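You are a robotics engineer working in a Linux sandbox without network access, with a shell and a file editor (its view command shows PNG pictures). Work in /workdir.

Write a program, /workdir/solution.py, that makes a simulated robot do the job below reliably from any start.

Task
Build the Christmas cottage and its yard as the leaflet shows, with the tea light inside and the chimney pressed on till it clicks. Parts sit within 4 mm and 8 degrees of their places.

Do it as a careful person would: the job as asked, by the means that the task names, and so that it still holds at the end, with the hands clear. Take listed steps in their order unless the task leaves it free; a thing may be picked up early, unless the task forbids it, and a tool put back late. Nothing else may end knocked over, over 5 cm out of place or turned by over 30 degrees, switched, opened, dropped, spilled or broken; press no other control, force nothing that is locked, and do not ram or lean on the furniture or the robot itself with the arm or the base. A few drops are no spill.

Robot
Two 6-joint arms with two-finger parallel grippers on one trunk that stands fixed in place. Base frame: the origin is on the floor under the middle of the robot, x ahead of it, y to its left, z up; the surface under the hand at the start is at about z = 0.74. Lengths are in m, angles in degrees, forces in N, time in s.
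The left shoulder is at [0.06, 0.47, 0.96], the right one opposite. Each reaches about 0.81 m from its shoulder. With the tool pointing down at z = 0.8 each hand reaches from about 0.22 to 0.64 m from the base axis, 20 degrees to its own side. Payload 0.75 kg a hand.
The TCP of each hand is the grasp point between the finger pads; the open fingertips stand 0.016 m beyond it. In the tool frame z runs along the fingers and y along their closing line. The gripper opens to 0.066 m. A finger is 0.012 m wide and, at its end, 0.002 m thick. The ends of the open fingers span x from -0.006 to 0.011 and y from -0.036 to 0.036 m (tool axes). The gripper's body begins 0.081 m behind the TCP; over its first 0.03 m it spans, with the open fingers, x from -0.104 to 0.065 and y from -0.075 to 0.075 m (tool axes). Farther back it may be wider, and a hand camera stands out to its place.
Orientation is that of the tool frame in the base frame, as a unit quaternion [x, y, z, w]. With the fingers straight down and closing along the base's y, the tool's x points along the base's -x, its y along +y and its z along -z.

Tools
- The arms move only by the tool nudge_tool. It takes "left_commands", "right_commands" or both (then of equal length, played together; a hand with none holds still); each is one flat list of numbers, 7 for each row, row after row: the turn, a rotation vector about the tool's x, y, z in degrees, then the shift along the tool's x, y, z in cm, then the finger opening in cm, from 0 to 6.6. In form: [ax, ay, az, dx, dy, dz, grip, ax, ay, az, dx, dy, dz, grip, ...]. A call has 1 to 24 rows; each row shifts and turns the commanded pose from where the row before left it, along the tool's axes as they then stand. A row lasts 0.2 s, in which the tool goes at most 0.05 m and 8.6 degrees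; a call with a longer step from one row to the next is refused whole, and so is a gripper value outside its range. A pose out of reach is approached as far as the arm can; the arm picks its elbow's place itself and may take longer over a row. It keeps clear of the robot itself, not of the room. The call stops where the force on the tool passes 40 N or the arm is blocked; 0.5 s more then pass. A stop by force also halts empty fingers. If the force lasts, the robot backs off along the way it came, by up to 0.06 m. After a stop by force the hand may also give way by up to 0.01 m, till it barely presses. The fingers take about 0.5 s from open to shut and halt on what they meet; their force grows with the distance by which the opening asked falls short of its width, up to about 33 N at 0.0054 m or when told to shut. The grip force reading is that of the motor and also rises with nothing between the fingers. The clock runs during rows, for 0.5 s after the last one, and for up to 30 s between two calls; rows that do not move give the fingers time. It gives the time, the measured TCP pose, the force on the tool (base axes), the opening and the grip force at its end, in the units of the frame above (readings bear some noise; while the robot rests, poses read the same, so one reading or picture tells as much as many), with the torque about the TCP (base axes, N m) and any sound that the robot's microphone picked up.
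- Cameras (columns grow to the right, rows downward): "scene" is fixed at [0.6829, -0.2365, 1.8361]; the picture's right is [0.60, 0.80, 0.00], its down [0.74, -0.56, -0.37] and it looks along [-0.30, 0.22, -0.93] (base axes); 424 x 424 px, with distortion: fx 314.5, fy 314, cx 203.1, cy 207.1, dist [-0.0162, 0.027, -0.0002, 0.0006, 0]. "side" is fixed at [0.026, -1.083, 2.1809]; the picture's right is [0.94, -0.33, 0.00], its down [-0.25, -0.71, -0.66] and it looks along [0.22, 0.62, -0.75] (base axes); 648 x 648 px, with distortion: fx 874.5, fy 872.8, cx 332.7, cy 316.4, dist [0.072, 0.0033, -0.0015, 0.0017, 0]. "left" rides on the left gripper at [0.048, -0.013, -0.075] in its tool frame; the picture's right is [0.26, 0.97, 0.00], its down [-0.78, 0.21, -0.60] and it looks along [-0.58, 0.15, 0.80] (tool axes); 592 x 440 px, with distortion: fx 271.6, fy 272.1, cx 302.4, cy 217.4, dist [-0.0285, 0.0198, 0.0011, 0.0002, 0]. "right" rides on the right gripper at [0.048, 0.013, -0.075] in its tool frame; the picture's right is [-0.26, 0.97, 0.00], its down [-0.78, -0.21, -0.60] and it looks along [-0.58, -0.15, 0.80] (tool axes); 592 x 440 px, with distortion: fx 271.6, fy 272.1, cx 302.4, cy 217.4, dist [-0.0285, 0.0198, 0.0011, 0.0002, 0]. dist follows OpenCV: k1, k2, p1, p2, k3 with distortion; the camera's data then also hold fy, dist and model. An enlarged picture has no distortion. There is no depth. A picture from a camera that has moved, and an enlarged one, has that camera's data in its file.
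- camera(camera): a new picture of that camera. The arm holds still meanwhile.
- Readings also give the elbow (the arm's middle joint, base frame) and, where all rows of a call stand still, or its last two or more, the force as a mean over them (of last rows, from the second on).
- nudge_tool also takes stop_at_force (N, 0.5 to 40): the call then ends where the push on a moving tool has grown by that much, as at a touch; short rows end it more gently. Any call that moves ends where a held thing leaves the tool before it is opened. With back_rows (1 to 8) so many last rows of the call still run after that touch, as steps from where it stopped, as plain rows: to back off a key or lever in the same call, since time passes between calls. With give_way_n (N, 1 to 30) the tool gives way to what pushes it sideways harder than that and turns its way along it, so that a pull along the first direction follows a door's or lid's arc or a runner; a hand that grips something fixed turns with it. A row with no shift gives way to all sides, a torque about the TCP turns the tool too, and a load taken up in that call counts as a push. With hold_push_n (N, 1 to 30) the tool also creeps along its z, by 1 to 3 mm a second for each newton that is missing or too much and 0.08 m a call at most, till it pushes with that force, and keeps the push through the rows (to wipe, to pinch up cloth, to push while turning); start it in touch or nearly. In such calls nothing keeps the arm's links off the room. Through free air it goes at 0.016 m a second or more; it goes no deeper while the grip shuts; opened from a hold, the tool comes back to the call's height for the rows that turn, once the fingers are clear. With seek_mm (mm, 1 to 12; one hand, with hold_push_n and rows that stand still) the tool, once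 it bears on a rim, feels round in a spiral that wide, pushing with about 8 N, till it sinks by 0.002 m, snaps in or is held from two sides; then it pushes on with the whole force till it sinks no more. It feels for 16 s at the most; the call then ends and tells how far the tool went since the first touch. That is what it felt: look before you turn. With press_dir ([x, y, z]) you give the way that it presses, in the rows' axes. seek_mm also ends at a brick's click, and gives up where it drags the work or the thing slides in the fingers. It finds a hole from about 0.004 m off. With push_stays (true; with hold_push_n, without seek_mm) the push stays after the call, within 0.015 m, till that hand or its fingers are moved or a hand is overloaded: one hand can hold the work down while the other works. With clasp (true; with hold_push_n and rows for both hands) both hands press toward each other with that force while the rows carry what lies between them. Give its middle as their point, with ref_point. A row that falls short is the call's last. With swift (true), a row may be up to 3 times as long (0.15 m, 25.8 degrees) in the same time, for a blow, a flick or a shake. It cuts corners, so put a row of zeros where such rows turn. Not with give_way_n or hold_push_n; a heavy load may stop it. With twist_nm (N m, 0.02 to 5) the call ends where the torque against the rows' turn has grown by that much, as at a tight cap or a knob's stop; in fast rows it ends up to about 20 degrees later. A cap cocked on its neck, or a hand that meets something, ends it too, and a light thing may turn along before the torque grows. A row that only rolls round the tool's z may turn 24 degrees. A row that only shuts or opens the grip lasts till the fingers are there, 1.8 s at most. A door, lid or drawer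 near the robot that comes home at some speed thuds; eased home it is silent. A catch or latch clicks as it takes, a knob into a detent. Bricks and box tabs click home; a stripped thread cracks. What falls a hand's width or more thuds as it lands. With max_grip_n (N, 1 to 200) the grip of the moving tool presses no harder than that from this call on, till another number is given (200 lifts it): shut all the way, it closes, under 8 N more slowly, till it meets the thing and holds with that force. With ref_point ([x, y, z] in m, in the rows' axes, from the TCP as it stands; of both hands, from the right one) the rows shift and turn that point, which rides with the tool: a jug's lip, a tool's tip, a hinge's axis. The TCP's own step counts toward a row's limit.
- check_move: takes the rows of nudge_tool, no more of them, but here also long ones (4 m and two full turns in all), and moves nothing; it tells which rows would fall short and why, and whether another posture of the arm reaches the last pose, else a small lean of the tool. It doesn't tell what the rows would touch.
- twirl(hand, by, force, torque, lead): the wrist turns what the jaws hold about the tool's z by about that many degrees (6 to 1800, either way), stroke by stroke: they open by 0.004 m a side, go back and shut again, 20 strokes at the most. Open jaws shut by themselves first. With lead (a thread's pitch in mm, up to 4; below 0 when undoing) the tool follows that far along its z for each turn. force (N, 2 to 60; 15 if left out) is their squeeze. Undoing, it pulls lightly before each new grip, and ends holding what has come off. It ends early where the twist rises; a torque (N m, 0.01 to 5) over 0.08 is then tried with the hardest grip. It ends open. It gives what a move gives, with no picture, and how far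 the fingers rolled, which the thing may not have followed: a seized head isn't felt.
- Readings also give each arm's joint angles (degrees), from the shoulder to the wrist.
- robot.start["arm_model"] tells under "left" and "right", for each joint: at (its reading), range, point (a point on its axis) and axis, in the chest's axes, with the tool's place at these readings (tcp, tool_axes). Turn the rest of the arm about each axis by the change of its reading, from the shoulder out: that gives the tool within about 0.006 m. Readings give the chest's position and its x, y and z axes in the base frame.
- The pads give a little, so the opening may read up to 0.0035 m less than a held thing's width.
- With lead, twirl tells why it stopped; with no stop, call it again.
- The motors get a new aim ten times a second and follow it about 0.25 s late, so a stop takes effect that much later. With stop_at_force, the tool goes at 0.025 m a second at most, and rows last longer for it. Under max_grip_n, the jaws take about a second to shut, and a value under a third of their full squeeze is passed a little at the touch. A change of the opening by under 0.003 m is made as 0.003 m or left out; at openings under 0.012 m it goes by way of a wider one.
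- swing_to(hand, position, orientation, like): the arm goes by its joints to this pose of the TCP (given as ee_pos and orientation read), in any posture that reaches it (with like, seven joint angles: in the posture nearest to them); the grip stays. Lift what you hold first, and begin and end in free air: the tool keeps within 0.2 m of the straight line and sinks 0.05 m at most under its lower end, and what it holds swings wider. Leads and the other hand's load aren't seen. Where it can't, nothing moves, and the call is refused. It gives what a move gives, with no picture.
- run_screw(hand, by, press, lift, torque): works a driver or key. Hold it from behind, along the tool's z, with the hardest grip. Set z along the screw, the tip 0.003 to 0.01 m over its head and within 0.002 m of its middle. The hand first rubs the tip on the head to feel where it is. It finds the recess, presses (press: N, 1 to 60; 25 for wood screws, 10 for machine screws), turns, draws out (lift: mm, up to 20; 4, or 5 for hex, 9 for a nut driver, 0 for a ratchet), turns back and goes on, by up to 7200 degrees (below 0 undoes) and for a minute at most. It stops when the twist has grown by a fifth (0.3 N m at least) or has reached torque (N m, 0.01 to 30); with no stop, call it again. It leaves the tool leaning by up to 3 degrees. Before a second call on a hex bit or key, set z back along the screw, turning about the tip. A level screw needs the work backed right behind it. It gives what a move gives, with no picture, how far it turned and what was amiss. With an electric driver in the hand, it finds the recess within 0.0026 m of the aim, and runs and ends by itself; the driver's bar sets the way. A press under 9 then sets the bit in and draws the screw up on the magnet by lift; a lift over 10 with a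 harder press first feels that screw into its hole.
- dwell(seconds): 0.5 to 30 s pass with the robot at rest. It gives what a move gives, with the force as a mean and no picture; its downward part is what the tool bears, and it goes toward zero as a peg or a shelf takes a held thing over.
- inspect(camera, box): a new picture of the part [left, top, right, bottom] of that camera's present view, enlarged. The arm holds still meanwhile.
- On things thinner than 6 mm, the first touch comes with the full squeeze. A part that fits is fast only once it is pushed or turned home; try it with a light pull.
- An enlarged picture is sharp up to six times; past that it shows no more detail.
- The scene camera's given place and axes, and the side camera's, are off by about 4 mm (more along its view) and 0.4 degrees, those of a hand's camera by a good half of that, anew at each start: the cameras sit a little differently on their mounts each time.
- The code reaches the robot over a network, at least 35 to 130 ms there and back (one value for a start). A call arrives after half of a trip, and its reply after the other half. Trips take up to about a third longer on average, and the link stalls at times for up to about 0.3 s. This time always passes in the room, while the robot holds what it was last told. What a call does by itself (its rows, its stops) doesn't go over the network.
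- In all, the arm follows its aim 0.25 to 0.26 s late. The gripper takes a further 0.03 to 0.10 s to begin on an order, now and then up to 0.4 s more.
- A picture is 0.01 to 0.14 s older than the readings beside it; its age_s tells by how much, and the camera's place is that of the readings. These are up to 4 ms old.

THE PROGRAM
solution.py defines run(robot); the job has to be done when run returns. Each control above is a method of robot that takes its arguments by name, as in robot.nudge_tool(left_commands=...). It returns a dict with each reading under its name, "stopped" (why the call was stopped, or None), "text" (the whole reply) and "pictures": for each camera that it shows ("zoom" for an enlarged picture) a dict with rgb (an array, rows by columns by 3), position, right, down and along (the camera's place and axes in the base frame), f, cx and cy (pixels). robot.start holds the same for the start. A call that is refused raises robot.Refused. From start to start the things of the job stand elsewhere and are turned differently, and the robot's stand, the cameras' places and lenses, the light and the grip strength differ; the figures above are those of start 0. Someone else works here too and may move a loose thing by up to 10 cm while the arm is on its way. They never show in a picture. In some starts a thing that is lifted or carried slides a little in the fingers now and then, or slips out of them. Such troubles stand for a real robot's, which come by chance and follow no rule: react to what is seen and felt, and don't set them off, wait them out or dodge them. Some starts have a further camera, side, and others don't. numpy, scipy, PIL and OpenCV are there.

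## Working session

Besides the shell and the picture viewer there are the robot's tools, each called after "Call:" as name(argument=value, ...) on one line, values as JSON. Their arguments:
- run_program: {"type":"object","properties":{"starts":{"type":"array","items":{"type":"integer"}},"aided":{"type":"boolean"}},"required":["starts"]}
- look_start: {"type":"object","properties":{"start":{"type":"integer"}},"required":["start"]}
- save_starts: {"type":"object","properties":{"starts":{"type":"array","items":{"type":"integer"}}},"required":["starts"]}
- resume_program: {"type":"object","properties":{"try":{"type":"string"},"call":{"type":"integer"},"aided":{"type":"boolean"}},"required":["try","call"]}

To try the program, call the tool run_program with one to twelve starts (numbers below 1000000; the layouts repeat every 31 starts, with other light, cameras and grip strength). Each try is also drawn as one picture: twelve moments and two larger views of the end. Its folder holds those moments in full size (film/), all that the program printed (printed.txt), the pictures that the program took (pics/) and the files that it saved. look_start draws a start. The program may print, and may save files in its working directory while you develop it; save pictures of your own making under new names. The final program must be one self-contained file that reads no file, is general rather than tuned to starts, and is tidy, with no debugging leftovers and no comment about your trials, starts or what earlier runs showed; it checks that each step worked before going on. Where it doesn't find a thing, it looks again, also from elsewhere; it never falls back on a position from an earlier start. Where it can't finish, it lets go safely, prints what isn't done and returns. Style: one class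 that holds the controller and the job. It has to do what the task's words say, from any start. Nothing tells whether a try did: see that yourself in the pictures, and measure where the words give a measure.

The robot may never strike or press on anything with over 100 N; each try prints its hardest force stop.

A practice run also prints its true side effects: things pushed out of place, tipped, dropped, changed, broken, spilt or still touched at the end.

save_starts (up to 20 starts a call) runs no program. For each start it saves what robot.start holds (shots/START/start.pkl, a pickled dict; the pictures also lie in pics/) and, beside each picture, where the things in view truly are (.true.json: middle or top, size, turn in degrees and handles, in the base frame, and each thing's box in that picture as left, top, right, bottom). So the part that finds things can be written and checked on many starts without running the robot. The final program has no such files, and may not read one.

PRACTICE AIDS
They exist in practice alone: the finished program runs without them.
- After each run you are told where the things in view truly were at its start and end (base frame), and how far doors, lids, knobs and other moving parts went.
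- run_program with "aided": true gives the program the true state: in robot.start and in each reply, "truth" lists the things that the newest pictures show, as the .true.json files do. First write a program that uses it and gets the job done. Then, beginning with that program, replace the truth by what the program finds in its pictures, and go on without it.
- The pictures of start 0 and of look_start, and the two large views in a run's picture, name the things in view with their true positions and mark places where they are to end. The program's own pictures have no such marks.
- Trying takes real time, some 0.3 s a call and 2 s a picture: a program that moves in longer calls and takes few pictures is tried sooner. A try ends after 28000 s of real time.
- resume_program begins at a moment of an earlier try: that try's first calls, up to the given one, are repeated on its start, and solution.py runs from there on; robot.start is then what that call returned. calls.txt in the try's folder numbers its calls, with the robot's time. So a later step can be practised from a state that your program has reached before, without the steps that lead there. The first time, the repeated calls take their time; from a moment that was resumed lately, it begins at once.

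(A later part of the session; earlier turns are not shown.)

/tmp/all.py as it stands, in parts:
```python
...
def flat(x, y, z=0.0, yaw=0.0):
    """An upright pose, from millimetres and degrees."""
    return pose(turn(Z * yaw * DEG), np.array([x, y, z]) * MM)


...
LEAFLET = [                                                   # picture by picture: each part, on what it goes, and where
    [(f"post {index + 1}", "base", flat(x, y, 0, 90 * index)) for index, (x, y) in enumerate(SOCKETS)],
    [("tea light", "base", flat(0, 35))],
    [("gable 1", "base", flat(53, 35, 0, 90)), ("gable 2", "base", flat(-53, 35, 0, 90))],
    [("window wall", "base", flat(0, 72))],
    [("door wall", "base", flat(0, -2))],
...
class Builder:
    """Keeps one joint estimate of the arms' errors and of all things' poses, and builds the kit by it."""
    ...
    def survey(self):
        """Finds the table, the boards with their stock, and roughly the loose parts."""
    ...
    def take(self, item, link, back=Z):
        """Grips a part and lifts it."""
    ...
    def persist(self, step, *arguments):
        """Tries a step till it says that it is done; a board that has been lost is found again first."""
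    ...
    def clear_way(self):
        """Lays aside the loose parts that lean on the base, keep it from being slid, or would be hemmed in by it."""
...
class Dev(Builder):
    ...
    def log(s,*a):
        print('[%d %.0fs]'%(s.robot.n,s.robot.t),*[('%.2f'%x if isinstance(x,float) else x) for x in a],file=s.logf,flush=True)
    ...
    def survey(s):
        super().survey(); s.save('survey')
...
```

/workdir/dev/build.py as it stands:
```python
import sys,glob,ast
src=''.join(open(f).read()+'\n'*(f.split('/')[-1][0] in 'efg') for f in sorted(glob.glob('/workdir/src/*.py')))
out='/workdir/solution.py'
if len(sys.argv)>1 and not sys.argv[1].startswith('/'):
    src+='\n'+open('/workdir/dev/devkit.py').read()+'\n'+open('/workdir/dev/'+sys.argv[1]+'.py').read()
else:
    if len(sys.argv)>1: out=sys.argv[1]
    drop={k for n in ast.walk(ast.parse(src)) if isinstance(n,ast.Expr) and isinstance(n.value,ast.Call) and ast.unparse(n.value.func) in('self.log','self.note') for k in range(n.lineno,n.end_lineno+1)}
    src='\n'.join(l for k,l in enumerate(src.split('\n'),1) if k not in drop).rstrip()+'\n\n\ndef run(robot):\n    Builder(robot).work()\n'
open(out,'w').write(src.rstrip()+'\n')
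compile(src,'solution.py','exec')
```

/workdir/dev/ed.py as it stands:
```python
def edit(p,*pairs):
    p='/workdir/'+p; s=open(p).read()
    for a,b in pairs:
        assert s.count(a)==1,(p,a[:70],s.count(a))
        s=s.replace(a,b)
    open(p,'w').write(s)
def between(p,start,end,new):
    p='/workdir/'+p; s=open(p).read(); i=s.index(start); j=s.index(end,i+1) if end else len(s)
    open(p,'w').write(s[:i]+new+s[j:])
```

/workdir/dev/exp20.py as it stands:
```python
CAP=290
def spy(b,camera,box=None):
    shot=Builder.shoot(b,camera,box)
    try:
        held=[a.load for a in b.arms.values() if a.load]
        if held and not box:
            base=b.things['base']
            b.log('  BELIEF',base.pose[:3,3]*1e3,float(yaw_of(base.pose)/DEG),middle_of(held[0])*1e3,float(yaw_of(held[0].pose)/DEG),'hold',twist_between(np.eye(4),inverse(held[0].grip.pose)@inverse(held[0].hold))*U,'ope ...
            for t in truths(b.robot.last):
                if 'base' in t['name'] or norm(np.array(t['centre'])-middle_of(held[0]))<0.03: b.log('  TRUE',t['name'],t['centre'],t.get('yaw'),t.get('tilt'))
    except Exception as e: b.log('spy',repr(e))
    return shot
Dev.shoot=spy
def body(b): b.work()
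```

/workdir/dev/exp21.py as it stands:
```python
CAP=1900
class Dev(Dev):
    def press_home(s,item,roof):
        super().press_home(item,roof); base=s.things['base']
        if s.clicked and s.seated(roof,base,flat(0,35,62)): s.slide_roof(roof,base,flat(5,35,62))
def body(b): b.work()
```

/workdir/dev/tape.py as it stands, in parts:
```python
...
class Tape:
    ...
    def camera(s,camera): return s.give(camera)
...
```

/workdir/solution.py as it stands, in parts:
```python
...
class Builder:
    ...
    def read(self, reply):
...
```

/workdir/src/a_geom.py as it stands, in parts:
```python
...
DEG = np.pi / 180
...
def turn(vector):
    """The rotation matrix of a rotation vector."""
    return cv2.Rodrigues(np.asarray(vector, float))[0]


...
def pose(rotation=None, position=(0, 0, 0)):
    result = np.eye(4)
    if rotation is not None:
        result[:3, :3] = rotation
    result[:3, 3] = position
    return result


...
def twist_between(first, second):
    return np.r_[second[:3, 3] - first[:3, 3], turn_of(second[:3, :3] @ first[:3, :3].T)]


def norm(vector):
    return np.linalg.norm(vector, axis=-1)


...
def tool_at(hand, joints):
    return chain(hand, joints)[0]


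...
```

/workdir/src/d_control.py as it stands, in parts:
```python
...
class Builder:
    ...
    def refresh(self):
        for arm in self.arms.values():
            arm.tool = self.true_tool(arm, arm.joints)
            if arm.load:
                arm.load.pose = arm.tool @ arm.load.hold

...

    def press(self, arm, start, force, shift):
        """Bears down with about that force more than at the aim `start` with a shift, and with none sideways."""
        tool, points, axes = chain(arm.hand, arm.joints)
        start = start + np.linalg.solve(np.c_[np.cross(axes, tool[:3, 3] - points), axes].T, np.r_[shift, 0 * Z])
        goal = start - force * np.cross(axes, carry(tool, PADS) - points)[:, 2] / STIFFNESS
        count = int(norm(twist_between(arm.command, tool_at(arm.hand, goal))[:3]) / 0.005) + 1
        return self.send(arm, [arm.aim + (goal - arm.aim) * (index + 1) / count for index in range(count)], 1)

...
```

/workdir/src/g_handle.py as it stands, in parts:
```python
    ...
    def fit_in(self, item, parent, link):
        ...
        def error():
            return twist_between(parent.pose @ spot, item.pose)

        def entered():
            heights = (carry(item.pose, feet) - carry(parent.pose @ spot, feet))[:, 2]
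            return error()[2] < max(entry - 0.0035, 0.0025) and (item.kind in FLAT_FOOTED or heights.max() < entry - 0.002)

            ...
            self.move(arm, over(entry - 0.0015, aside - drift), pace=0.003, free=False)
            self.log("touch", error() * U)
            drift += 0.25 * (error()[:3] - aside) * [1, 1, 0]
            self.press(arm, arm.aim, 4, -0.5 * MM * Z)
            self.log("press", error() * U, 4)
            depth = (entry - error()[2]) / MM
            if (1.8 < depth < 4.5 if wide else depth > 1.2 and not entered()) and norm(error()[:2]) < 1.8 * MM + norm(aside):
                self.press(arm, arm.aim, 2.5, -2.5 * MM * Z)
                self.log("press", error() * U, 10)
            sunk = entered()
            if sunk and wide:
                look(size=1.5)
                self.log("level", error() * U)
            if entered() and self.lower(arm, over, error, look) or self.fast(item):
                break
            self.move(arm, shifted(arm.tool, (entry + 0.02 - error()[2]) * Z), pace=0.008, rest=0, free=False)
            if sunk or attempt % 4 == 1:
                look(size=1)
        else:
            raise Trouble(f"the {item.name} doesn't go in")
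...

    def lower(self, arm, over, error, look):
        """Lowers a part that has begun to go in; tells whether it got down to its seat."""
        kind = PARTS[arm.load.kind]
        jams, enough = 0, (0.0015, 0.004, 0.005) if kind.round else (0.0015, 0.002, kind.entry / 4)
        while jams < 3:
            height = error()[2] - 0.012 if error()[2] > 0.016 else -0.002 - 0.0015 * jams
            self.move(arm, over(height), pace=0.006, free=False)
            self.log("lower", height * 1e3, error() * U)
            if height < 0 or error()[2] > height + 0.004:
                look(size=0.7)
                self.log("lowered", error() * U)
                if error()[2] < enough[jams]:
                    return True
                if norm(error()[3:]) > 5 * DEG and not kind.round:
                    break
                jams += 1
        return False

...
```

```bash
cd /workdir && export OMP_NUM_THREADS=1 && sed -n 112,200p src/b_shapes.py; grep -n "^def " src/c_vision.py; sed -n '/^def view_of/,/^def project/p;/^def align/,/^def [a-z]*(.*pass/p' src/c_vision.py | head -110; sed -n 160,200p src/f_find.py; ls runs/057_start147/pics | grep -E "^1(7|8)[0-9]_zoom.png"; dev/show v/a.png 2 600 runs/055_start147/pics/175_zoom.png runs/055_start147/pics/173_zoom.png runs/057_start147/pics/18[1]_zoom.png runs/057_start147/pics/179_zoom.png
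```

```text
def window(x, z, width=16.6, height=24.6):
    return [box(material, (x - width / 2 + rim, x + width / 2 - rim), (-depth, depth),
                (z - height / 2 + rim, z + height / 2 - rim)) for material, rim, depth in (("iron", 0, 2.1), ("pane", 1, 2.2))]


def flange(xs, ys):
    """A strip beside a post's groove, whose mouth flares."""
    return solid("walnut", [(x, y, z) for x in xs for y in ys for z in (0, 65)]
                 + [(np.sign(x) * max(abs(x), 4.4), np.sign(y) * max(abs(y), 4.4), 70) for x in xs for y in ys])


def tree(colour, radius, height):
    return shape(peg(3.5), lathe("pine", [(11, 0), (11, 13.5)]), lathe("pine", [(2, 13.5), (2, 18.5)], sides=6),
                 lathe(colour, [(radius, 18.5), (1.5, height)]))


SOCKETS = [(-53, -2), (53, -2), (53, 72), (-53, 72)]
YARD_HOLES = {"green tree": (-103, 62), "pink tree": (-100, -20), "red tree": (103, 55),
              "snowman": (92, -35), "lamp": (-35, -48)}
BOARD_HOLES = {"green tree": (-90, 95), "pink tree": (-5, 95), "red tree": (80, 95),
               "snowman": (-15, 0), "lamp": (-90, 0)}
CLIPS = [(-105, -50), (-25, -50), (25, -50), (105, -50), (-109, 10), (-61, 10), (-109, 85), (-61, 85)]
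OUTLINE = [(sx * x, sy * y) for x, y in ((130, 94), (122, 102)) for sx in (-1, 1) for sy in (-1, 1)]
SQUARE = [(x, y) for x in (-135, 135) for y in (-140, 140)]
STONE = [(10.3 * np.sin(a), -8 * np.cos(a)) for a in np.arange(7) * 2 * np.pi / 7]

FINGER = np.array([(x, y, z) for xs, ys, z in (((-3, 10), (-0.5, 2.5), 17.5), ((-19, 24), (2, 21), -32),
                                               ((-26, 33), (3, 29), -58), ((-22, 28), (3, 29), -90))
                   for x in xs for y in ys])
FINGERTIP = np.array([(-1.2, 0, 17.2), (8.8, 0, 17.2), (-1.2, 1.4, 17.2), (8.8, 1.4, 17.2),
                      (-17.3, 4.2, -30), (22.3, 4.2, -30), (-17.3, 19.8, -30), (18.75, 19.8, -30)])


def fingertip(side):
    body = solid("tip", FINGERTIP * [1, side, 1])
    body.marks = body.marks[body.marks[:, 2] > -24 * MM]
    return shape(body)


SHAPES = {
    "finger": shape(solid("hand", FINGER, False)),
    "other finger": shape(solid("hand", FINGER * [1, -1, 1], False)),
    "fingertip": fingertip(1), "other fingertip": fingertip(-1),
    "palm": shape(box("hand", (-28, 30), (-76, 76), (-135, -81), False),
                  box("hand", (-106, -28), (-25, 25), (-165, -88), False),
                  box("hand", (-35, 35), (-36, 36), (-240, -135), False)),
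    "lens": shape(box("hand", (30, 67), (-29, 29), (-102, -68), False)),
    "forearm": shape(box("hand", (-32, 32), (-32, 32), (-330, 30), False)),
    "backdrop": shape(box("table", (-900, 900), (-900, 900), (200, 220), False)),
    "base": shape(
        *plate("snow", OUTLINE, 20),
        box("floor", (-44, 44), (7, 63), (0, 0.1)),
        lathe("brass", [(23.5, 0), (23.5, 5)], 0, 35),
        *[solid("stone", [(x + u, y + v, z) for u, v in STONE for z in (0, 0.1)])
          for x, y in ((2, -20), (-2, -42), (2, -64), (-2, -86))],
        *[socket(x, y) for x, y in SOCKETS],
        *[bore(3.8, x, y) for x, y in YARD_HOLES.values()],
        *[bore(3.4, x, -86) for x in (-86, -30, 30, 86)]),
    "rack": shape(*plate("board", SQUARE, 18), *[socket(x, -110) for x in (-100, -34, 32, 98)],
                  *[box("board", (x - 5, x + 5), (y + 2.4 * side, y + 8.4 * side), (0, 15), False)
                    for x, y in CLIPS for side in (-1, 1)]),
    "board": shape(*plate("board", SQUARE, 18),
                   *[bore(3.8, x, y) for x, y in BOARD_HOLES.values()],
                   *[bore(3.4, x, y) for x in (47, 103) for y in (-50, -105)]),
    "post": shape(box("walnut", (-9, 4), (-9, 4), (0, 70)), flange((4, 9), (-9, -2.4)), flange((-9, -2.4), (4, 9)),
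                  flange((2.4, 9), (2.4, 9)), box("pine", (-4.9, 4.9), (-4.9, 4.9), (-15, 0))),
    "gable": shape(slab("snow", [(-32.2, 0), (32.2, 0), (32.2, 83), (0, 108.2), (-32.2, 83)], 4),
                   *window(0, 37), *window(0, 77.7, 13.6, 13.6)),
    "window wall": shape(box("snow", (-48, 48), (-2, 2), (0, 70)),
                         *[body for x in (-28, 0, 28) for body in window(x, 37)]),
    "door wall": shape(box("snow", (-48, 48), (-2, 2), (0, 70)), box("door", (-11, 11), (-2.5, 2.5), (1.5, 47.5)),
                       *[body for x in (-29, 29) for body in window(x, 37)]),
    "roof": shape(*[solid("slate", [(x, side * y, z) for x in (-70, 70)
                                    for y, z in ((58.4, 0), (60.6, 3.5), (0, 50.7), (0, 45.5))])
                    for side in (-1, 1)],
                  box("walnut", (-70, 70), (-7, 7), (45.5, 60.5)),
                  lathe("pine", [(3.5, 60.5), (3.5, 71.5), (2.5, 72.5)], sides=16)),
    "chimney": shape(lathe("brick", [(8.5, 0), (8.5, 26.5)]), lathe("snow", [(10.5, 26.5), (10.5, 31)]),
                     lathe("hole", [(4, -0.1), (4, 0)], sides=12, traced=False)),
    "tea light": shape(lathe("wax", [(19, 0), (19, 18)]),
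                       lathe("flame", [(3, 18), (4.3, 24), (1, 36)], sides=12)),
    "green tree": tree("green", 17.6, 105), "red tree": tree("red", 15.8, 85), "pink tree": tree("pink", 15.6, 68),
    "snowman": shape(peg(3.5), ball("snow", 16, 15), ball("snow", 11.5, 38), lathe("red", [(10.5, 28), (10.5, 32)]),
                     lathe("iron", [(11, 47), (11, 49)]), lathe("iron", [(7, 49), (7.5, 60)])),
    "lamp": shape(peg(3.5, material="iron"), lathe("iron", [(8, 0), (7, 12), (3, 18)]),
                  lathe("iron", [(2.7, 18), (2.7, 60.2)], sides=12), lathe("flame", [(6, 60.2), (8.2, 76.2)]),
                  lathe("iron", [(9.5, 76.2), (9.5, 78.4), (1.5, 85)])),
    "fence": shape(*[box("pine", (x - 4.25, x + 4.25), (-4.25, 4.25), (0, 36)) for x in (-28, 28)],
3:def view_of(picture):
12:def project(view, points):
25:def in_view(view, pixels, border=2):
29:def colours_at(image, pixels):
36:def cast(things, eye, rays):
58:def outline(view, things, targets, spacing=4.0):
93:def edge_slopes(edges, targets, directions):
101:def hue_of(colours):
105:def agreement(steps, contrast, strictness):
111:def find_edges(view, edges, reach):
141:def align(views, others, targets, spread, start, reaches):
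167:def search(view, others, targets, spread, trials=3000):
197:def lattice(*steps):
203:def spread_of(shift, angle):
215:def unflattened(excess, headroom):
221:def evidence(view, things, step=2):
261:def cells(proof, points):
268:def surface_of(members, most=400):
281:def fitness(proofs, surface, turns, places, every=1, least=-1):
294:def mistaken(proofs, model, frame):
303:def ground(supports, points):
313:def likely_poses(proofs, members, supports, region, stances, least):
def view_of(picture):
    """A picture with its camera's data. The pose's axes are right, down and along."""
    left, _, right = np.linalg.svd(np.array([picture["right"], picture["down"], picture["along"]]).T)
    return Record(rgb=np.asarray(picture["rgb"], np.float32), pose=pose(left @ right, picture["position"]),
                  focal=np.array([picture["f"], picture.get("fy", picture["f"])]),
                  centre=np.array([picture["cx"], picture["cy"]]), dist=np.array(picture["dist"]) if "dist" in picture else None,
                  size=np.array(np.shape(picture["rgb"])[1::-1]), hands=[])


def project(view, points):
def align(views, others, targets, spread, start, reaches):
    """Twists the targets, within their joint covariance, till their edges lie on the pictures' edges.

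    Gives the twists, their new covariance, and for each target how many edge points were to be seen and found.
    """
    stiffness, change = linalg.block_diag(np.linalg.inv(spread), 1 / 0.3 ** 2), np.r_[start, 0]
    for reach in reaches:
        placed = [moved(item, twisted(item.pose, twist)) for item, twist in zip(targets, change[:-1].reshape(-1, 6))]
        rows = [np.zeros((0, len(change) + 3))]
        for view in views:
            edges = outline(view, others + placed, placed)
            if len(edges.points):
                slopes = edge_slopes(edges, placed, edges.across / edges.pixel[:, None])
                offset, sure = find_edges(view, edges, reach)
                rows.append(np.c_[slopes, np.sign(edges.step.sum(1)), offset + slopes @ change[:-1], sure, edges.owner])
        rows = np.vstack(rows)
        slopes, (offset, sure, owner) = rows[:, :-3], rows[:, -3:].T
        for width in np.geomspace(reach, max(reach / 4, 1.0), 5):
            weight = sure / (1 + ((offset - slopes @ change) / width) ** 2) ** 2 / (1.5 * width) ** 2
            system = slopes.T @ (slopes * weight[:, None]) + stiffness
            change = np.linalg.solve(system, slopes.T @ (weight * offset))
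    hits = (sure > 0.1) & (np.abs(offset - slopes @ change) < 1.6)
    seen, found = (np.bincount(owner.astype(int), weights, len(targets)) for weights in (None, hits))
    return Record(change=change[:-1], spread=np.linalg.inv(system)[:-1, :-1], seen=seen, found=found)


def search(view, others, targets, spread, trials=3000):
    """The targets' twists, within their joint covariance, at which their edges agree best with the picture."""
    edges = outline(view, others + targets, targets)
    if len(edges.points) < 6:
        return np.zeros(len(spread))
    chosen = np.flatnonzero(edges.known | (edges.known.sum() < 40))
    edges = Record(**{name: values[chosen[::len(chosen) // 250 + 1]] for name, values in vars(edges).items()})
    root = np.linalg.cholesky(spread)
    slopes = edge_slopes(edges, targets, edges.across / edges.pixel[:, None]) @ root
    power, axes = np.linalg.eigh(slopes.T @ slopes / len(slopes))
    sizes = np.sqrt(np.maximum(power[-6:], 1e-9))
    axes, pixels = root @ axes[:, -6:] / sizes, project(view, edges.points)
    rates = np.stack([project(view, edges.points + MM * axis) - pixels for axis in np.eye(3)], -1) / MM
    drift = np.stack([edge_slopes(edges, targets, rates[:, row]) @ axes for row in (0, 1)], 1)
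    stride = np.einsum("nij,nj->ni", rates, edges.across * edges.pixel[:, None])
    spans, best, step = 3 * sizes, np.zeros((1, 6)), np.inf
    while step > 2 and spans.max() > 3:
        step = 2.0
        while np.prod(2 * (spans // step) + 1) * len(best) > trials:
            step *= 1.1
        tries = (best[:, None] + lattice(*zip(np.eye(6) * step, (spans // step).astype(int)))).reshape(-1, 6)
        image = np.log(cv2.GaussianBlur(view.rgb, (0, 0), 0.7 * step) + 20)
        places = pixels + (drift @ tries.T).transpose(2, 0, 1)
        rise = colours_at(image, places + 1.2 * step * stride) - colours_at(image, places - 1.2 * step * stride)
        scores = np.clip(agreement(rise, edges.contrast, 0.7) / (0.6 * norm(edges.contrast)), 0, 1).mean(1)
        best = tries[np.argsort(-scores * np.exp(-norm(tries / sizes) ** 2 / 80))[:4]]
        spans = np.minimum(spans, 0.7 * step)
    return axes @ best[0]


def lattice(*steps):
    """All sums of whole multiples of some twists, each given as (twist, greatest multiple)."""
    counts = np.meshgrid(*[np.arange(-count, count + 1) for _, count in steps])
    return sum(count.reshape(-1, 1) * np.asarray(twist) for count, (twist, _) in zip(counts, steps))


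def spread_of(shift, angle):
    """A covariance, from millimetres and degrees (each one number or one for each axis)."""
    return np.diag(np.r_[np.ones(3) * shift * MM, np.ones(3) * angle * DEG] ** 2)


# ---------------------------------------------------------------- finding things by their colours

HUE_AXES = np.array([[0.333, 0.333, 0.333], [0.707, 0, -0.707], [-0.408, 0.816, -0.408]], np.float32)
KNEE = np.float32(np.log(205 + 20))                           # from here on, the cameras flatten the brightness
BEARINGS = unit(Rotation.create_group("I").apply([0.3, 0.15, 1]))


def unflattened(excess, headroom):
    """How much lighter than a material some pixels are, as evenly in all channels as each one's headroom allows."""
    most = excess + headroom
    return np.minimum(most, np.maximum(excess.max(-1), np.minimum(most.min(-1), 0))[..., None])


def evidence(view, things, step=2):
    """For each material: how much better it explains each pixel than the known things do, from -1 to 1.

    White may look grey in the shade, or be brighter than the camera can show. Pine has about the boards' colour;
    on them it shows by being lighter and warmer than what is round it.
    """
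    pixels = np.stack(np.meshgrid(*[np.arange(0.0, size, step) for size in view.size]), -1)
    lens = np.array([[view.focal[0], 0, view.centre[0]], [0, view.focal[1], view.centre[1]], [0, 0, 1]])
    plane = cv2.undistortPoints(pixels.reshape(-1, 1, 2), lens, view.dist)[:, 0]
    depth, material = (values.reshape(pixels.shape[:2]) for values in
                       cast(things + view.hands, view.pose[:3, 3], unit(np.c_[plane, np.ones(len(plane))]) @ view.pose[:3, :3].T))
    colour, palette = np.log(cv2.GaussianBlur(view.rgb, (0, 0), 0.8)[::step, ::step] + 20), np.log(PALETTE + 20, dtype=np.float32)
    sample = next((material == index for index in GROUNDS if np.sum(material == index) > 0.1 * np.sum(material > 0)),
                  material >= -1)
    tints, headroom = (colour - palette[material])[sample], 10 * np.maximum(colour - KNEE, 0) ** 2
    green = tints @ HUE_AXES[2] - headroom[sample].min(1)     # the unknown things on the table are all less green than it
    excess = (colour - np.median(tints[green >= np.percentile(green, 75)], axis=0))[..., None, :] - palette
    excess[:, :, WHITES] = unflattened(excess[:, :, WHITES], headroom[:, :, None])
    light, warmth, verdure = np.tensordot(HUE_AXES, excess, (1, 3))
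    tinge = (warmth ** 2 + verdure ** 2) / (0.025 + 0.15 * norm(palette @ HUE_AXES[1:].T)) ** 2
            share = fit.found[0] / (fit.seen[0] + 10)
            merit = share + option.share * option.score / options[0].score
            self.note("%.2f/%.2f/%.2f" % (option.share, option.score * 1e3, share))
            if merit > best.merit and share > 0.4 and not self.taken(item, twisted(option.pose, fit.change)):
                best = Record(merit=merit, pose=twisted(option.pose, fit.change))
        item.sure = best.pose is not None
        if item.sure:
            self.relocate(item, best.pose, spread_of(2, 3))
            if item.kind == "post":
                self.find_grooves(item, views)
        return shots

    def find_grooves(self, item, views):
        """Turns a post's pose, if the views clearly call for it, till its grooves lie on the faces that show stripes."""
        marks = np.array([[(9, y, z) for z in range(6, 62, 4)] for y in range(-5, 6)]) * MM
        others, scores = self.others(item), np.array([0.02, 0.02, -0.02, -0.02])
        for view in views:
            eye, change = view.pose[:3, 3], align([view], others, [item], spread_of(1.5, 1), np.zeros(6), (7, 4, 2.5)).change
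            for index, frame in enumerate(ways_round(twisted(item.pose, change), 4)):
                pixels, rays = project(view, carry(frame, marks)), carry(frame, marks).reshape(-1, 3) - eye
                bare = (cast(others + view.hands, eye, unit(rays))[0] > norm(rays)) & in_view(view, pixels.reshape(-1, 2), 2)
                striped = np.clip(np.ptp(np.log(colours_at(view.rgb, pixels).sum(2) + 1), axis=0) - 0.25, -0.15, 0.15)
                scores[index] += max(-unit(rays.mean(0)) @ frame[:3, 0], 0) ** 2 * striped @ bare.reshape(len(marks), -1).all(0)
        self.note("grooves %s" % scores)
        item.pose = ways_round(item.pose, 4)[np.argmax(scores + np.roll(scores, -1))]

    def locate(self, item):
        """Finds a part unless its pose is known: first where it was, then all over the table."""
        wrong = []
        for index in range(len(OUTLOOKS) + 2):
            if not item.sure and item.pose[2, 3] > 0:
                wrong.append(middle_of(item))
                self.pinpoint(item)
            if item.sure:
                return
            shots = self.outlook(index)
            self.observe_all(shots)
            self.spot(item, shots, wrong[1:])
        raise Trouble(f"the {item.name} can't be found")

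    def look(self, arms, focus, close=None):
179_zoom.png
181_zoom.png
```

View /workdir/v/a.png

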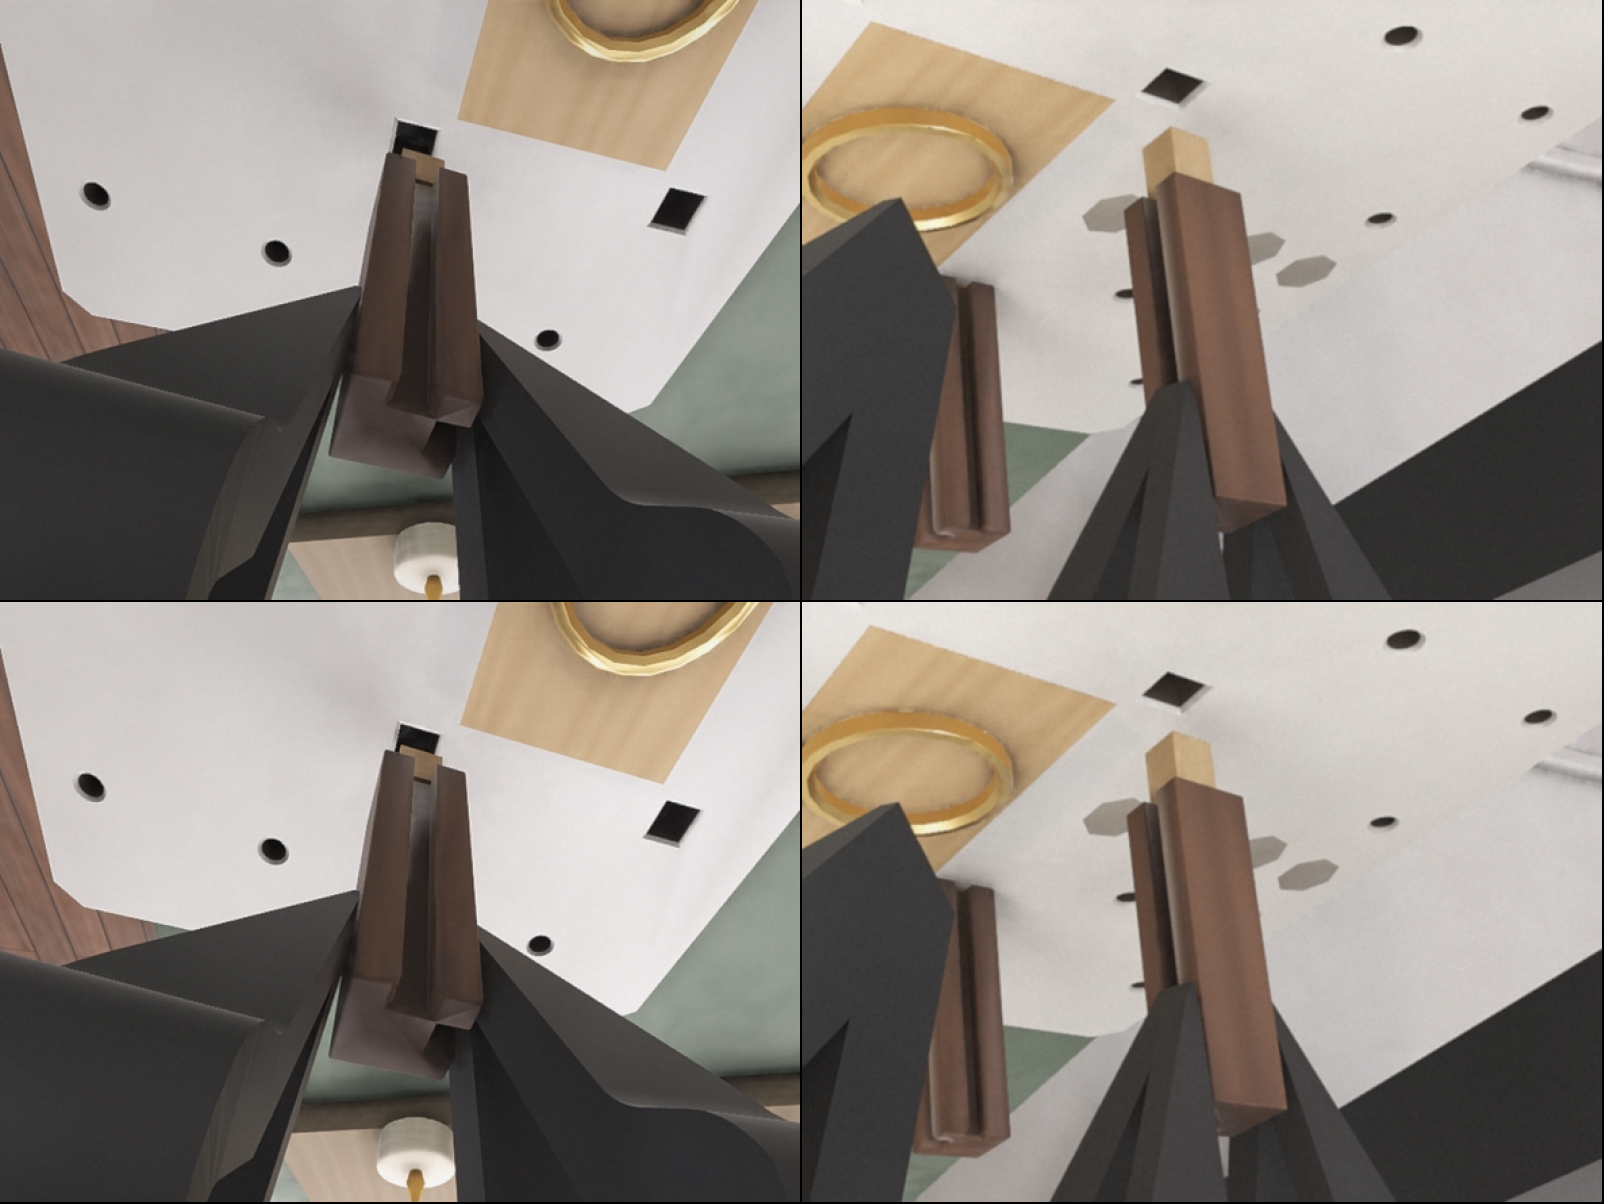

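```bash
cd /workdir && cat > dev/probe.py <<'E'
import numpy as np
from scipy.spatial.transform import Rotation
np.set_printoptions(precision=1,suppress=True,linewidth=200)
PLAN=%s
def run(robot):
    r=robot.start
    def show(tag,r,look=False):
        R=Rotation.from_quat(r['left_orientation']).as_matrix()
        T=[(t['name'][:7],t['centre'],t['yaw'],t['tilt']) for t in (lambda t:t['things'] if isinstance(t,dict) else t)(robot.camera(camera='left').get('truth') or []) if 'base' in t['name'] or abs(t['centre'][1]+.03)<.02] if look else ''
        print(tag,np.array(r['left_ee_pos'])*1e3,'yaw %%.2f'%%np.degrees(np.arctan2(R[1,1],R[0,1])),np.array(r['left_ft_force']),r['stopped'],T)
        return R
    R=show('start',r,True)
    for yaw,x,y,z in PLAN:
        row=[*map(float,R.T@[0,0,yaw]),*map(float,R.T@[x/10,y/10,z/10]),0.0]
        r=robot.nudge_tool(left_commands=row+[0.0]*7); R=show((yaw,x,y,z),r)
    show('end',r,True)
E
python - <<'E'
open('/workdir/solution.py','w').write(open('/workdir/dev/probe.py').read()%([(1,0,0,0)]*3+[(-1,0,0,0)]*6+[(1,0,0,0)]*3,))
E
```

```text
(no output)
```

Call:
resume_program(try="055_start147", call=158, aided=true)

```text
start 147: the program ran to its end; ended at 326 s after 14 calls; force stops 0; side effects: cottage post2 is still touched; picture: runs/058_start147/film.png
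truly, at the start (base frame, m): snowy yard base middle [0.502, 0.008, 0.752], turned -98.0 degrees; grooved corner post middle [0.352, 0.406, 0.785], turned -81.0 degrees; grooved corner post middle [0.362, 0.34, 0.785], turned -81.0 degrees; grooved corner post middle [0.373, 0.275, 0.785], turned -81.0 degrees; grooved corner post middle [0.383, 0.21, 0.785], turned -81.0 degrees; door wall middle [0.417, 0.38, 0.793], turned -81.0 degrees; window wall middle [0.437, 0.252, 0.793], turned -81.0 degrees; gable wall middle [0.473, 0.409, 0.812], turned -81.0 degrees; gable wall middle [0.547, 0.42, 0.812], turned -81.0 degrees; battery tea light middle [0.385, -0.218, 0.776], turned -173.0 degrees; cottage roof middle [0.565, 0.272, 0.794], turned -177.0 degrees; picket fence middle [0.402, -0.421, 0.77], turned -74.0 degrees; picket fence middle [0.455, -0.406, 0.77], turned -74.0 degrees; green brush tree middle [0.549, -0.208, 0.804], turned -74.0 degrees; pink brush tree middle [0.572, -0.29, 0.786], turned -74.0 degrees; red brush tree middle [0.615, -0.511, 0.754], turned 6.0 degrees
truly, at the end (base frame, m): snowy yard base middle [0.369, 0.023, 0.752], turned -99.0 degrees; grooved corner post middle [0.352, 0.406, 0.785], turned -81.0 degrees; grooved corner post middle [0.362, 0.341, 0.785], turned -81.0 degrees; grooved corner post middle [0.359, -0.028, 0.791], turned -9.0 degrees; grooved corner post middle [0.375, 0.076, 0.787], turned -99.0 degrees; door wall middle [0.417, 0.381, 0.793], turned -81.0 degrees; window wall middle [0.436, 0.252, 0.793], turned -81.0 degrees; gable wall middle [0.473, 0.409, 0.812], turned -81.0 degrees; gable wall middle [0.547, 0.421, 0.812], turned -81.0 degrees; battery tea light middle [0.385, -0.218, 0.776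], turned -173.0 degrees; cottage roof middle [0.565, 0.273, 0.794], turned -177.0 degrees; picket fence middle [0.402, -0.421, 0.77], turned -74.0 degrees; picket fence middle [0.455, -0.406, 0.77], turned -74.0 degrees; green brush tree middle [0.549, -0.208, 0.804], turned -74.0 degrees; pink brush tree middle [0.572, -0.29, 0.786], turned -74.0 degrees; red brush tree middle [0.615, -0.511, 0.754], turned 6.0 degrees
start [361.5 -29.6 834.3] yaw -9.63 [-0.1 -2.9 11.2] None [('snowy y', [0.369, 0.022, 0.752], -98.0, 0), ('grooved', [0.36, -0.03, 0.801], -11.0, 1)]
(1, 0, 0, 0) [361.5 -29.8 834.2] yaw -9.04 [ 3.7 -5.9 13.6] None 
(1, 0, 0, 0) [361.1 -28.  828.7] yaw -8.14 [ 1.3 -4.3  4.6] None 
(1, 0, 0, 0) [361.6 -26.9 826.6] yaw -7.11 [ 1.3 -2.9  3.2] None 
(-1, 0, 0, 0) [361.6 -26.9 826.4] yaw -7.36 [ 0.7 -2.3  2.6] None 
(-1, 0, 0, 0) [361.5 -26.7 826.4] yaw -7.84 [-4.5  4.2  2.9] None 
(-1, 0, 0, 0) [361.2 -26.4 826.3] yaw -8.75 [-4.2  5.2  2.8] None 
(-1, 0, 0, 0) [361.1 -26.4 826.3] yaw -9.24 [-3.6  1.1  3.3] None 
(-1, 0, 0, 0) [360.8 -26.4 826.4] yaw -10.30 [-1.1 -1.2  2.7] None 
(-1, 0, 0, 0) [360.6 -26.5 826.4] yaw -11.03 [-1.7 -2.3  2.4] None 
(1, 0, 0, 0) [360.6 -26.5 826.4] yaw -11.03 [-0.5 -2.   2.2] None 
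(1, 0, 0, 0) [360.9 -26.7 826. ] yaw -10.70 [ 3.7 -5.9  7.7] None 
(1, 0, 0, 0) [360.8 -26.5 824.3] yaw -9.81 [ 2.8 -5.8  5.3] None 
end [360.8 -26.5 824.3] yaw -9.81 [ 2.8 -5.8  5.3] None [('snowy y', [0.369, 0.023, 0.752], -99.0, 0), ('grooved', [0.359, -0.028, 0.791], -9.0, 1)]
```

```bash
cd /workdir && export OMP_NUM_THREADS=1 && python - <<'E'
import sys; sys.path.insert(0,'dev')
from ed import edit
edit('src/d_control.py',
('''    def press(self, arm, start, force, shift):
        """Bears down with about that force more than at the aim `start` with a shift, and with none sideways."""
''','''    def press(self, arm, start, force, shift, spin=0):
        """Bears down with about that force more than at the aim `start` with a shift and a spin, and with none sideways."""
'''),
('np.r_[shift, 0 * Z])\n        goal = start - force','np.r_[shift, spin * Z])\n        goal = start - force'),
('''        count = int(norm(twist_between(arm.command, tool_at(arm.hand, goal))[:3]) / 0.005) + 1
''','''        step = twist_between(arm.command, tool_at(arm.hand, goal))
        count = int(max(norm(step[:3]) / 0.005, norm(step[3:]) / (2 * DEG))) + 1
'''))
edit('src/g_handle.py',
('''                self.log("press", error() * U, 10)
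''','''                self.log("press", error() * U, 10)
                if item.kind == "post" and not entered():
                    self.wiggle(item, entered)
'''),
('''    def lower(self, arm, over, error, look):
''','''    def wiggle(self, item, entered):
        """Turns a post that is pressed into its socket's mouth to and fro; the turn at which it sinks is the square one."""
        arm, start, before = item.holder, item.holder.aim, item.pose
        for spin in np.array([2.5, -2.5, 4.5, -4.5]) * DEG:
            self.press(arm, start, 0, spin * np.cross(Z, (arm.tool - item.pose)[:3, 3]), spin)
            self.log("wiggle", spin / DEG, twist_between(before, item.pose) * U)
            if entered():
                item.hold = item.hold @ pose(turn(-Z * twist_between(before, item.pose)[5]))
                self.refresh()
                break

    def lower(self, arm, over, error, look):
'''))
E
sed -n '/^def pose/,/^def inverse/p;/^def twist_between/,/^def [a-z]/p' src/a_geom.py; sed -i 's/^CAP=290/CAP=235/' dev/exp20.py; python dev/build.py exp20
```

```text
def pose(rotation=None, position=(0, 0, 0)):
    result = np.eye(4)
    if rotation is not None:
        result[:3, :3] = rotation
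    result[:3, 3] = position
    return result


def flat(x, y, z=0.0, yaw=0.0):
    """An upright pose, from millimetres and degrees."""
    return pose(turn(Z * yaw * DEG), np.array([x, y, z]) * MM)


def inverse(frame):
def twist_between(first, second):
    return np.r_[second[:3, 3] - first[:3, 3], turn_of(second[:3, :3] @ first[:3, :3].T)]


def norm(vector):
```

```bash
cd /workdir && export OMP_NUM_THREADS=1 && sed 's/^CAP=235/CAP=420/; /^def body/d' dev/exp20.py > dev/exp21.py && cat >> dev/exp21.py <<'E'
def skewed(b,item,*a):
    Builder.take(b,item,*a)
    if item.kind=='post':
        k=(int(item.name[-1])+int(b.robot.start['left_ee_pos'][0]*1e4))%4; e=[3,-3,-4.5,2][k]
        item.hold=item.hold@flat(0,0,0,e); b.refresh(); b.log('SKEW',e)
Dev.take=skewed
def body(b):
    b.survey()
    for _ in range(3):
        b.clear_way()
        with suppress(Trouble): b.persist(b.draw_base)
    for step in LEAFLET[0]: b.persist(b.build,*step)
E
python dev/build.py exp21
```

```text
(no output)
```

Call:
run_program(starts=[147,158,159,186,187], aided=true)

```text
start 147: the program ran to its end; ended at 652 s after 420 calls; force stops 0; side effects: cottage yard on the floor; cottage post2 on the floor; cottage post3 on the floor; cottage post1 is still touched; picture: runs/059_start147/film.png
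truly, at the start (base frame, m): snowy yard base middle [0.502, 0.008, 0.752], turned -98.0 degrees; grooved corner post middle [0.352, 0.406, 0.785], turned -81.0 degrees; grooved corner post middle [0.362, 0.34, 0.785], turned -81.0 degrees; grooved corner post middle [0.373, 0.275, 0.785], turned -81.0 degrees; grooved corner post middle [0.383, 0.21, 0.785], turned -81.0 degrees; door wall middle [0.417, 0.38, 0.793], turned -81.0 degrees; window wall middle [0.437, 0.252, 0.793], turned -81.0 degrees; gable wall middle [0.473, 0.409, 0.812], turned -81.0 degrees; gable wall middle [0.547, 0.42, 0.812], turned -81.0 degrees; battery tea light middle [0.385, -0.218, 0.776], turned -173.0 degrees; cottage roof middle [0.565, 0.272, 0.794], turned -177.0 degrees; picket fence middle [0.402, -0.421, 0.77], turned -74.0 degrees; picket fence middle [0.455, -0.406, 0.77], turned -74.0 degrees; green brush tree middle [0.549, -0.208, 0.804], turned -74.0 degrees; pink brush tree middle [0.572, -0.29, 0.786], turned -74.0 degrees; red brush tree middle [0.615, -0.511, 0.754], turned 6.0 degrees
truly, at the end (base frame, m): snowy yard base middle [0.118, 0.407, 0.068], turned 178.0 degrees; grooved corner post middle [0.354, 0.416, 0.785], turned -83.0 degrees; grooved corner post middle [0.276, 0.312, 0.998], turned 154.0 degrees; grooved corner post middle [0.066, 0.43, 0.039], turned 88.0 degrees; grooved corner post middle [0.171, 0.425, 0.039], turned 178.0 degrees; door wall middle [0.417, 0.388, 0.793], turned -83.0 degrees; window wall middle [0.433, 0.26, 0.793], turned -83.0 degrees; gable wall middle [0.475, 0.416, 0.812], turned -83.0 degrees; gable wall middle [0.549, 0.425, 0.812], turned -83.0 degrees; battery tea light middle [0.385, -0.218, 0.776],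 turned -173.0 degrees; cottage roof middle [0.562, 0.276, 0.794], turned -179.0 degrees; picket fence middle [0.402, -0.421, 0.77], turned -74.0 degrees; picket fence middle [0.455, -0.406, 0.77], turned -74.0 degrees; green brush tree middle [0.549, -0.208, 0.804], turned -74.0 degrees; pink brush tree middle [0.572, -0.29, 0.786], turned -74.0 degrees; red brush tree middle [0.615, -0.511, 0.754], turned 6.0 degrees
EXC

start 158: the program ran to its end; ended at 383 s after 241 calls; force stops 0; side effects: none; picture: runs/059_start158/film.png
truly, at the start (base frame, m): snowy yard base middle [0.431, 0.007, 0.752], turned -174.0 degrees; grooved corner post middle [0.369, 0.397, 0.785], turned -86.0 degrees; grooved corner post middle [0.374, 0.331, 0.785], turned -86.0 degrees; grooved corner post middle [0.379, 0.265, 0.785], turned -86.0 degrees; grooved corner post middle [0.384, 0.2, 0.785], turned -86.0 degrees; door wall middle [0.431, 0.367, 0.793], turned -86.0 degrees; window wall middle [0.441, 0.237, 0.793], turned -86.0 degrees; gable wall middle [0.49, 0.391, 0.812], turned -86.0 degrees; gable wall middle [0.564, 0.397, 0.812], turned -86.0 degrees; battery tea light middle [0.311, -0.218, 0.765], turned 53.0 degrees; cottage roof middle [0.559, 0.243, 0.794], turned 148.0 degrees; picket fence middle [0.365, -0.365, 0.77], turned -90.0 degrees; picket fence middle [0.42, -0.365, 0.77], turned -90.0 degrees; green brush tree middle [0.565, -0.2, 0.804], turned -90.0 degrees; pink brush tree middle [0.7, -0.335, 0.753], turned 89.0 degrees; red brush tree middle [0.577, -0.437, 0.788], turned -56.0 degrees
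truly, at the end (base frame, m): snowy yard base middle [0.367, 0.038, 0.752], turned -176.0 degrees; grooved corner post middle [0.426, -0.03, 0.788], turned 95.0 degrees; grooved corner post middle [0.32, -0.038, 0.787], turned 3.0 degrees; grooved corner post middle [0.314, 0.035, 0.787], turned -87.0 degrees; grooved corner post middle [0.42, 0.044, 0.787], turned -176.0 degrees; door wall middle [0.43, 0.368, 0.793], turned -86.0 degrees; window wall middle [0.44, 0.238, 0.793], turned -86.0 degrees; gable wall middle [0.489, 0.392, 0.812], turned -86.0 degrees; gable wall middle [0.563, 0.398, 0.812], turned -86.0 degrees; battery tea light middle [0.311, -0.218, 0.765], turned 53.0 degrees; cottage roof middle [0.558, 0.244, 0.794], turned 148.0 degrees; picket fence middle [0.365, -0.365, 0.77], turned -90.0 degrees; picket fence middle [0.42, -0.365, 0.77], turned -90.0 degrees; green brush tree middle [0.565, -0.2, 0.804], turned -90.0 degrees; pink brush tree middle [0.7, -0.335, 0.753], turned 89.0 degrees; red brush tree middle [0.577, -0.437, 0.788], turned -56.0 degrees

start 159: the program ran to its end; ended at 444 s after 269 calls; force stops 0; side effects: none; picture: runs/059_start159/film.png
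truly, at the start (base frame, m): snowy yard base middle [0.48, 0.028, 0.752], turned -11.0 degrees; grooved corner post middle [0.354, 0.412, 0.785], turned -85.0 degrees; grooved corner post middle [0.359, 0.346, 0.785], turned -85.0 degrees; grooved corner post middle [0.365, 0.281, 0.785], turned -85.0 degrees; grooved corner post middle [0.37, 0.215, 0.785], turned -85.0 degrees; door wall middle [0.416, 0.382, 0.793], turned -85.0 degrees; window wall middle [0.427, 0.253, 0.793], turned -85.0 degrees; gable wall middle [0.474, 0.407, 0.812], turned -85.0 degrees; gable wall middle [0.549, 0.413, 0.812], turned -85.0 degrees; battery tea light middle [0.303, -0.303, 0.765], turned -4.0 degrees; cottage roof middle [0.559, 0.276, 0.794], turned -15.0 degrees; picket fence middle [0.36, -0.38, 0.77], turned -89.0 degrees; picket fence middle [0.415, -0.379, 0.77], turned -89.0 degrees; green brush tree middle [0.614, -0.267, 0.798], turned 10.0 degrees; pink brush tree middle [0.558, -0.296, 0.786], turned -89.0 degrees; red brush tree middle [0.584, -0.552, 0.754], turned -55.0 degrees
truly, at the end (base frame, m): snowy yard base middle [0.373, 0.041, 0.752], turned -7.0 degrees; grooved corner post middle [0.329, 0.119, 0.787], turned -96.0 degrees; grooved corner post middle [0.435, 0.106, 0.787], turned 173.0 degrees; grooved corner post middle [0.426, 0.033, 0.788], turned 83.0 degrees; grooved corner post middle [0.32, 0.045, 0.787], turned -7.0 degrees; door wall middle [0.416, 0.382, 0.793], turned -85.0 degrees; window wall middle [0.427, 0.253, 0.793], turned -85.0 degrees; gable wall middle [0.474, 0.407, 0.812], turned -85.0 degrees; gable wall middle [0.549, 0.414, 0.812], turned -85.0 degrees; battery tea light middle [0.303, -0.303, 0.765], turned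 -4.0 degrees; cottage roof middle [0.558, 0.276, 0.794], turned -15.0 degrees; picket fence middle [0.36, -0.38, 0.77], turned -89.0 degrees; picket fence middle [0.415, -0.379, 0.77], turned -89.0 degrees; green brush tree middle [0.614, -0.267, 0.798], turned 10.0 degrees; pink brush tree middle [0.558, -0.296, 0.786], turned -89.0 degrees; red brush tree middle [0.584, -0.552, 0.754], turned -55.0 degrees

start 186: the program ran to its end; ended at 454 s after 263 calls; force stops 0; side effects: none; picture: runs/059_start186/film.png
truly, at the start (base frame, m): snowy yard base middle [0.517, 0.043, 0.752], turned 83.0 degrees; grooved corner post middle [0.345, 0.44, 0.785], turned -78.0 degrees; grooved corner post middle [0.359, 0.375, 0.785], turned -78.0 degrees; grooved corner post middle [0.372, 0.31, 0.785], turned -78.0 degrees; grooved corner post middle [0.386, 0.246, 0.785], turned -78.0 degrees; door wall middle [0.411, 0.418, 0.793], turned -78.0 degrees; window wall middle [0.438, 0.29, 0.793], turned -78.0 degrees; gable wall middle [0.466, 0.449, 0.812], turned -78.0 degrees; gable wall middle [0.539, 0.465, 0.812], turned -78.0 degrees; battery tea light middle [0.337, -0.191, 0.776], turned 24.0 degrees; cottage roof middle [0.572, 0.306, 0.794], turned 96.0 degrees; picket fence middle [0.353, -0.358, 0.77], turned -94.0 degrees; picket fence middle [0.408, -0.362, 0.77], turned -94.0 degrees; green brush tree middle [0.564, -0.208, 0.804], turned -94.0 degrees; pink brush tree middle [0.622, -0.221, 0.78], turned 84.0 degrees; red brush tree middle [0.328, -0.433, 0.788], turned 95.0 degrees
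truly, at the end (base frame, m): snowy yard base middle [0.371, 0.042, 0.752], turned 84.0 degrees; grooved corner post middle [0.294, -0.003, 0.787], turned -7.0 degrees; grooved corner post middle [0.305, 0.102, 0.787], turned -96.0 degrees; grooved corner post middle [0.379, 0.094, 0.788], turned 173.0 degrees; grooved corner post middle [0.368, -0.011, 0.787], turned 85.0 degrees; door wall middle [0.41, 0.418, 0.793], turned -78.0 degrees; window wall middle [0.436, 0.291, 0.793], turned -78.0 degrees; gable wall middle [0.464, 0.45, 0.812], turned -78.0 degrees; gable wall middle [0.538, 0.465, 0.812], turned -78.0 degrees; battery tea light middle [0.337, -0.191, 0.776], turned 24.0 degrees; cottage roof middle [0.566, 0.306, 0.794], turned 96.0 degrees; picket fence middle [0.353, -0.358, 0.77], turned -94.0 degrees; picket fence middle [0.408, -0.362, 0.77], turned -94.0 degrees; green brush tree middle [0.564, -0.208, 0.804], turned -94.0 degrees; pink brush tree middle [0.622, -0.221, 0.78], turned 84.0 degrees; red brush tree middle [0.328, -0.433, 0.788], turned 95.0 degrees

start 187: the program ran to its end; ended at 420 s after 251 calls; force stops 0; side effects: none; picture: runs/059_start187/film.png
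truly, at the start (base frame, m): snowy yard base middle [0.471, 0.074, 0.752], turned -87.0 degrees; grooved corner post middle [0.297, 0.483, 0.785], turned -83.0 degrees; grooved corner post middle [0.306, 0.417, 0.785], turned -83.0 degrees; grooved corner post middle [0.314, 0.352, 0.785], turned -83.0 degrees; grooved corner post middle [0.322, 0.286, 0.785], turned -83.0 degrees; door wall middle [0.361, 0.456, 0.793], turned -83.0 degrees; window wall middle [0.378, 0.327, 0.793], turned -83.0 degrees; gable wall middle [0.418, 0.483, 0.812], turned -83.0 degrees; gable wall middle [0.492, 0.493, 0.812], turned -83.0 degrees; battery tea light middle [0.362, -0.214, 0.776], turned 61.0 degrees; cottage roof middle [0.491, 0.316, 0.794], turned -83.0 degrees; picket fence middle [0.315, -0.315, 0.77], turned -90.0 degrees; picket fence middle [0.37, -0.315, 0.77], turned -90.0 degrees; green brush tree middle [0.676, -0.337, 0.754], turned -133.0 degrees; pink brush tree middle [0.644, -0.255, 0.753], turned -33.0 degrees; red brush tree middle [0.496, -0.387, 0.788], turned -89.0 degrees
truly, at the end (base frame, m): snowy yard base middle [0.37, 0.064, 0.752], turned -87.0 degrees; grooved corner post middle [0.44, 0.12, 0.787], turned -177.0 degrees; grooved corner post middle [0.444, 0.014, 0.787], turned 93.0 degrees; grooved corner post middle [0.371, 0.011, 0.788], turned 2.0 degrees; grooved corner post middle [0.366, 0.116, 0.787], turned -87.0 degrees; door wall middle [0.361, 0.457, 0.793], turned -83.0 degrees; window wall middle [0.377, 0.328, 0.793], turned -83.0 degrees; gable wall middle [0.418, 0.484, 0.812], turned -83.0 degrees; gable wall middle [0.492, 0.493, 0.812], turned -83.0 degrees; battery tea light middle [0.362, -0.214, 0.776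], turned 61.0 degrees; cottage roof middle [0.49, 0.317, 0.794], turned -84.0 degrees; picket fence middle [0.315, -0.315, 0.77], turned -90.0 degrees; picket fence middle [0.37, -0.315, 0.77], turned -90.0 degrees; green brush tree middle [0.676, -0.337, 0.754], turned -133.0 degrees; pink brush tree middle [0.644, -0.255, 0.753], turned -33.0 degrees; red brush tree middle [0.496, -0.387, 0.788], turned -89.0 degrees
```

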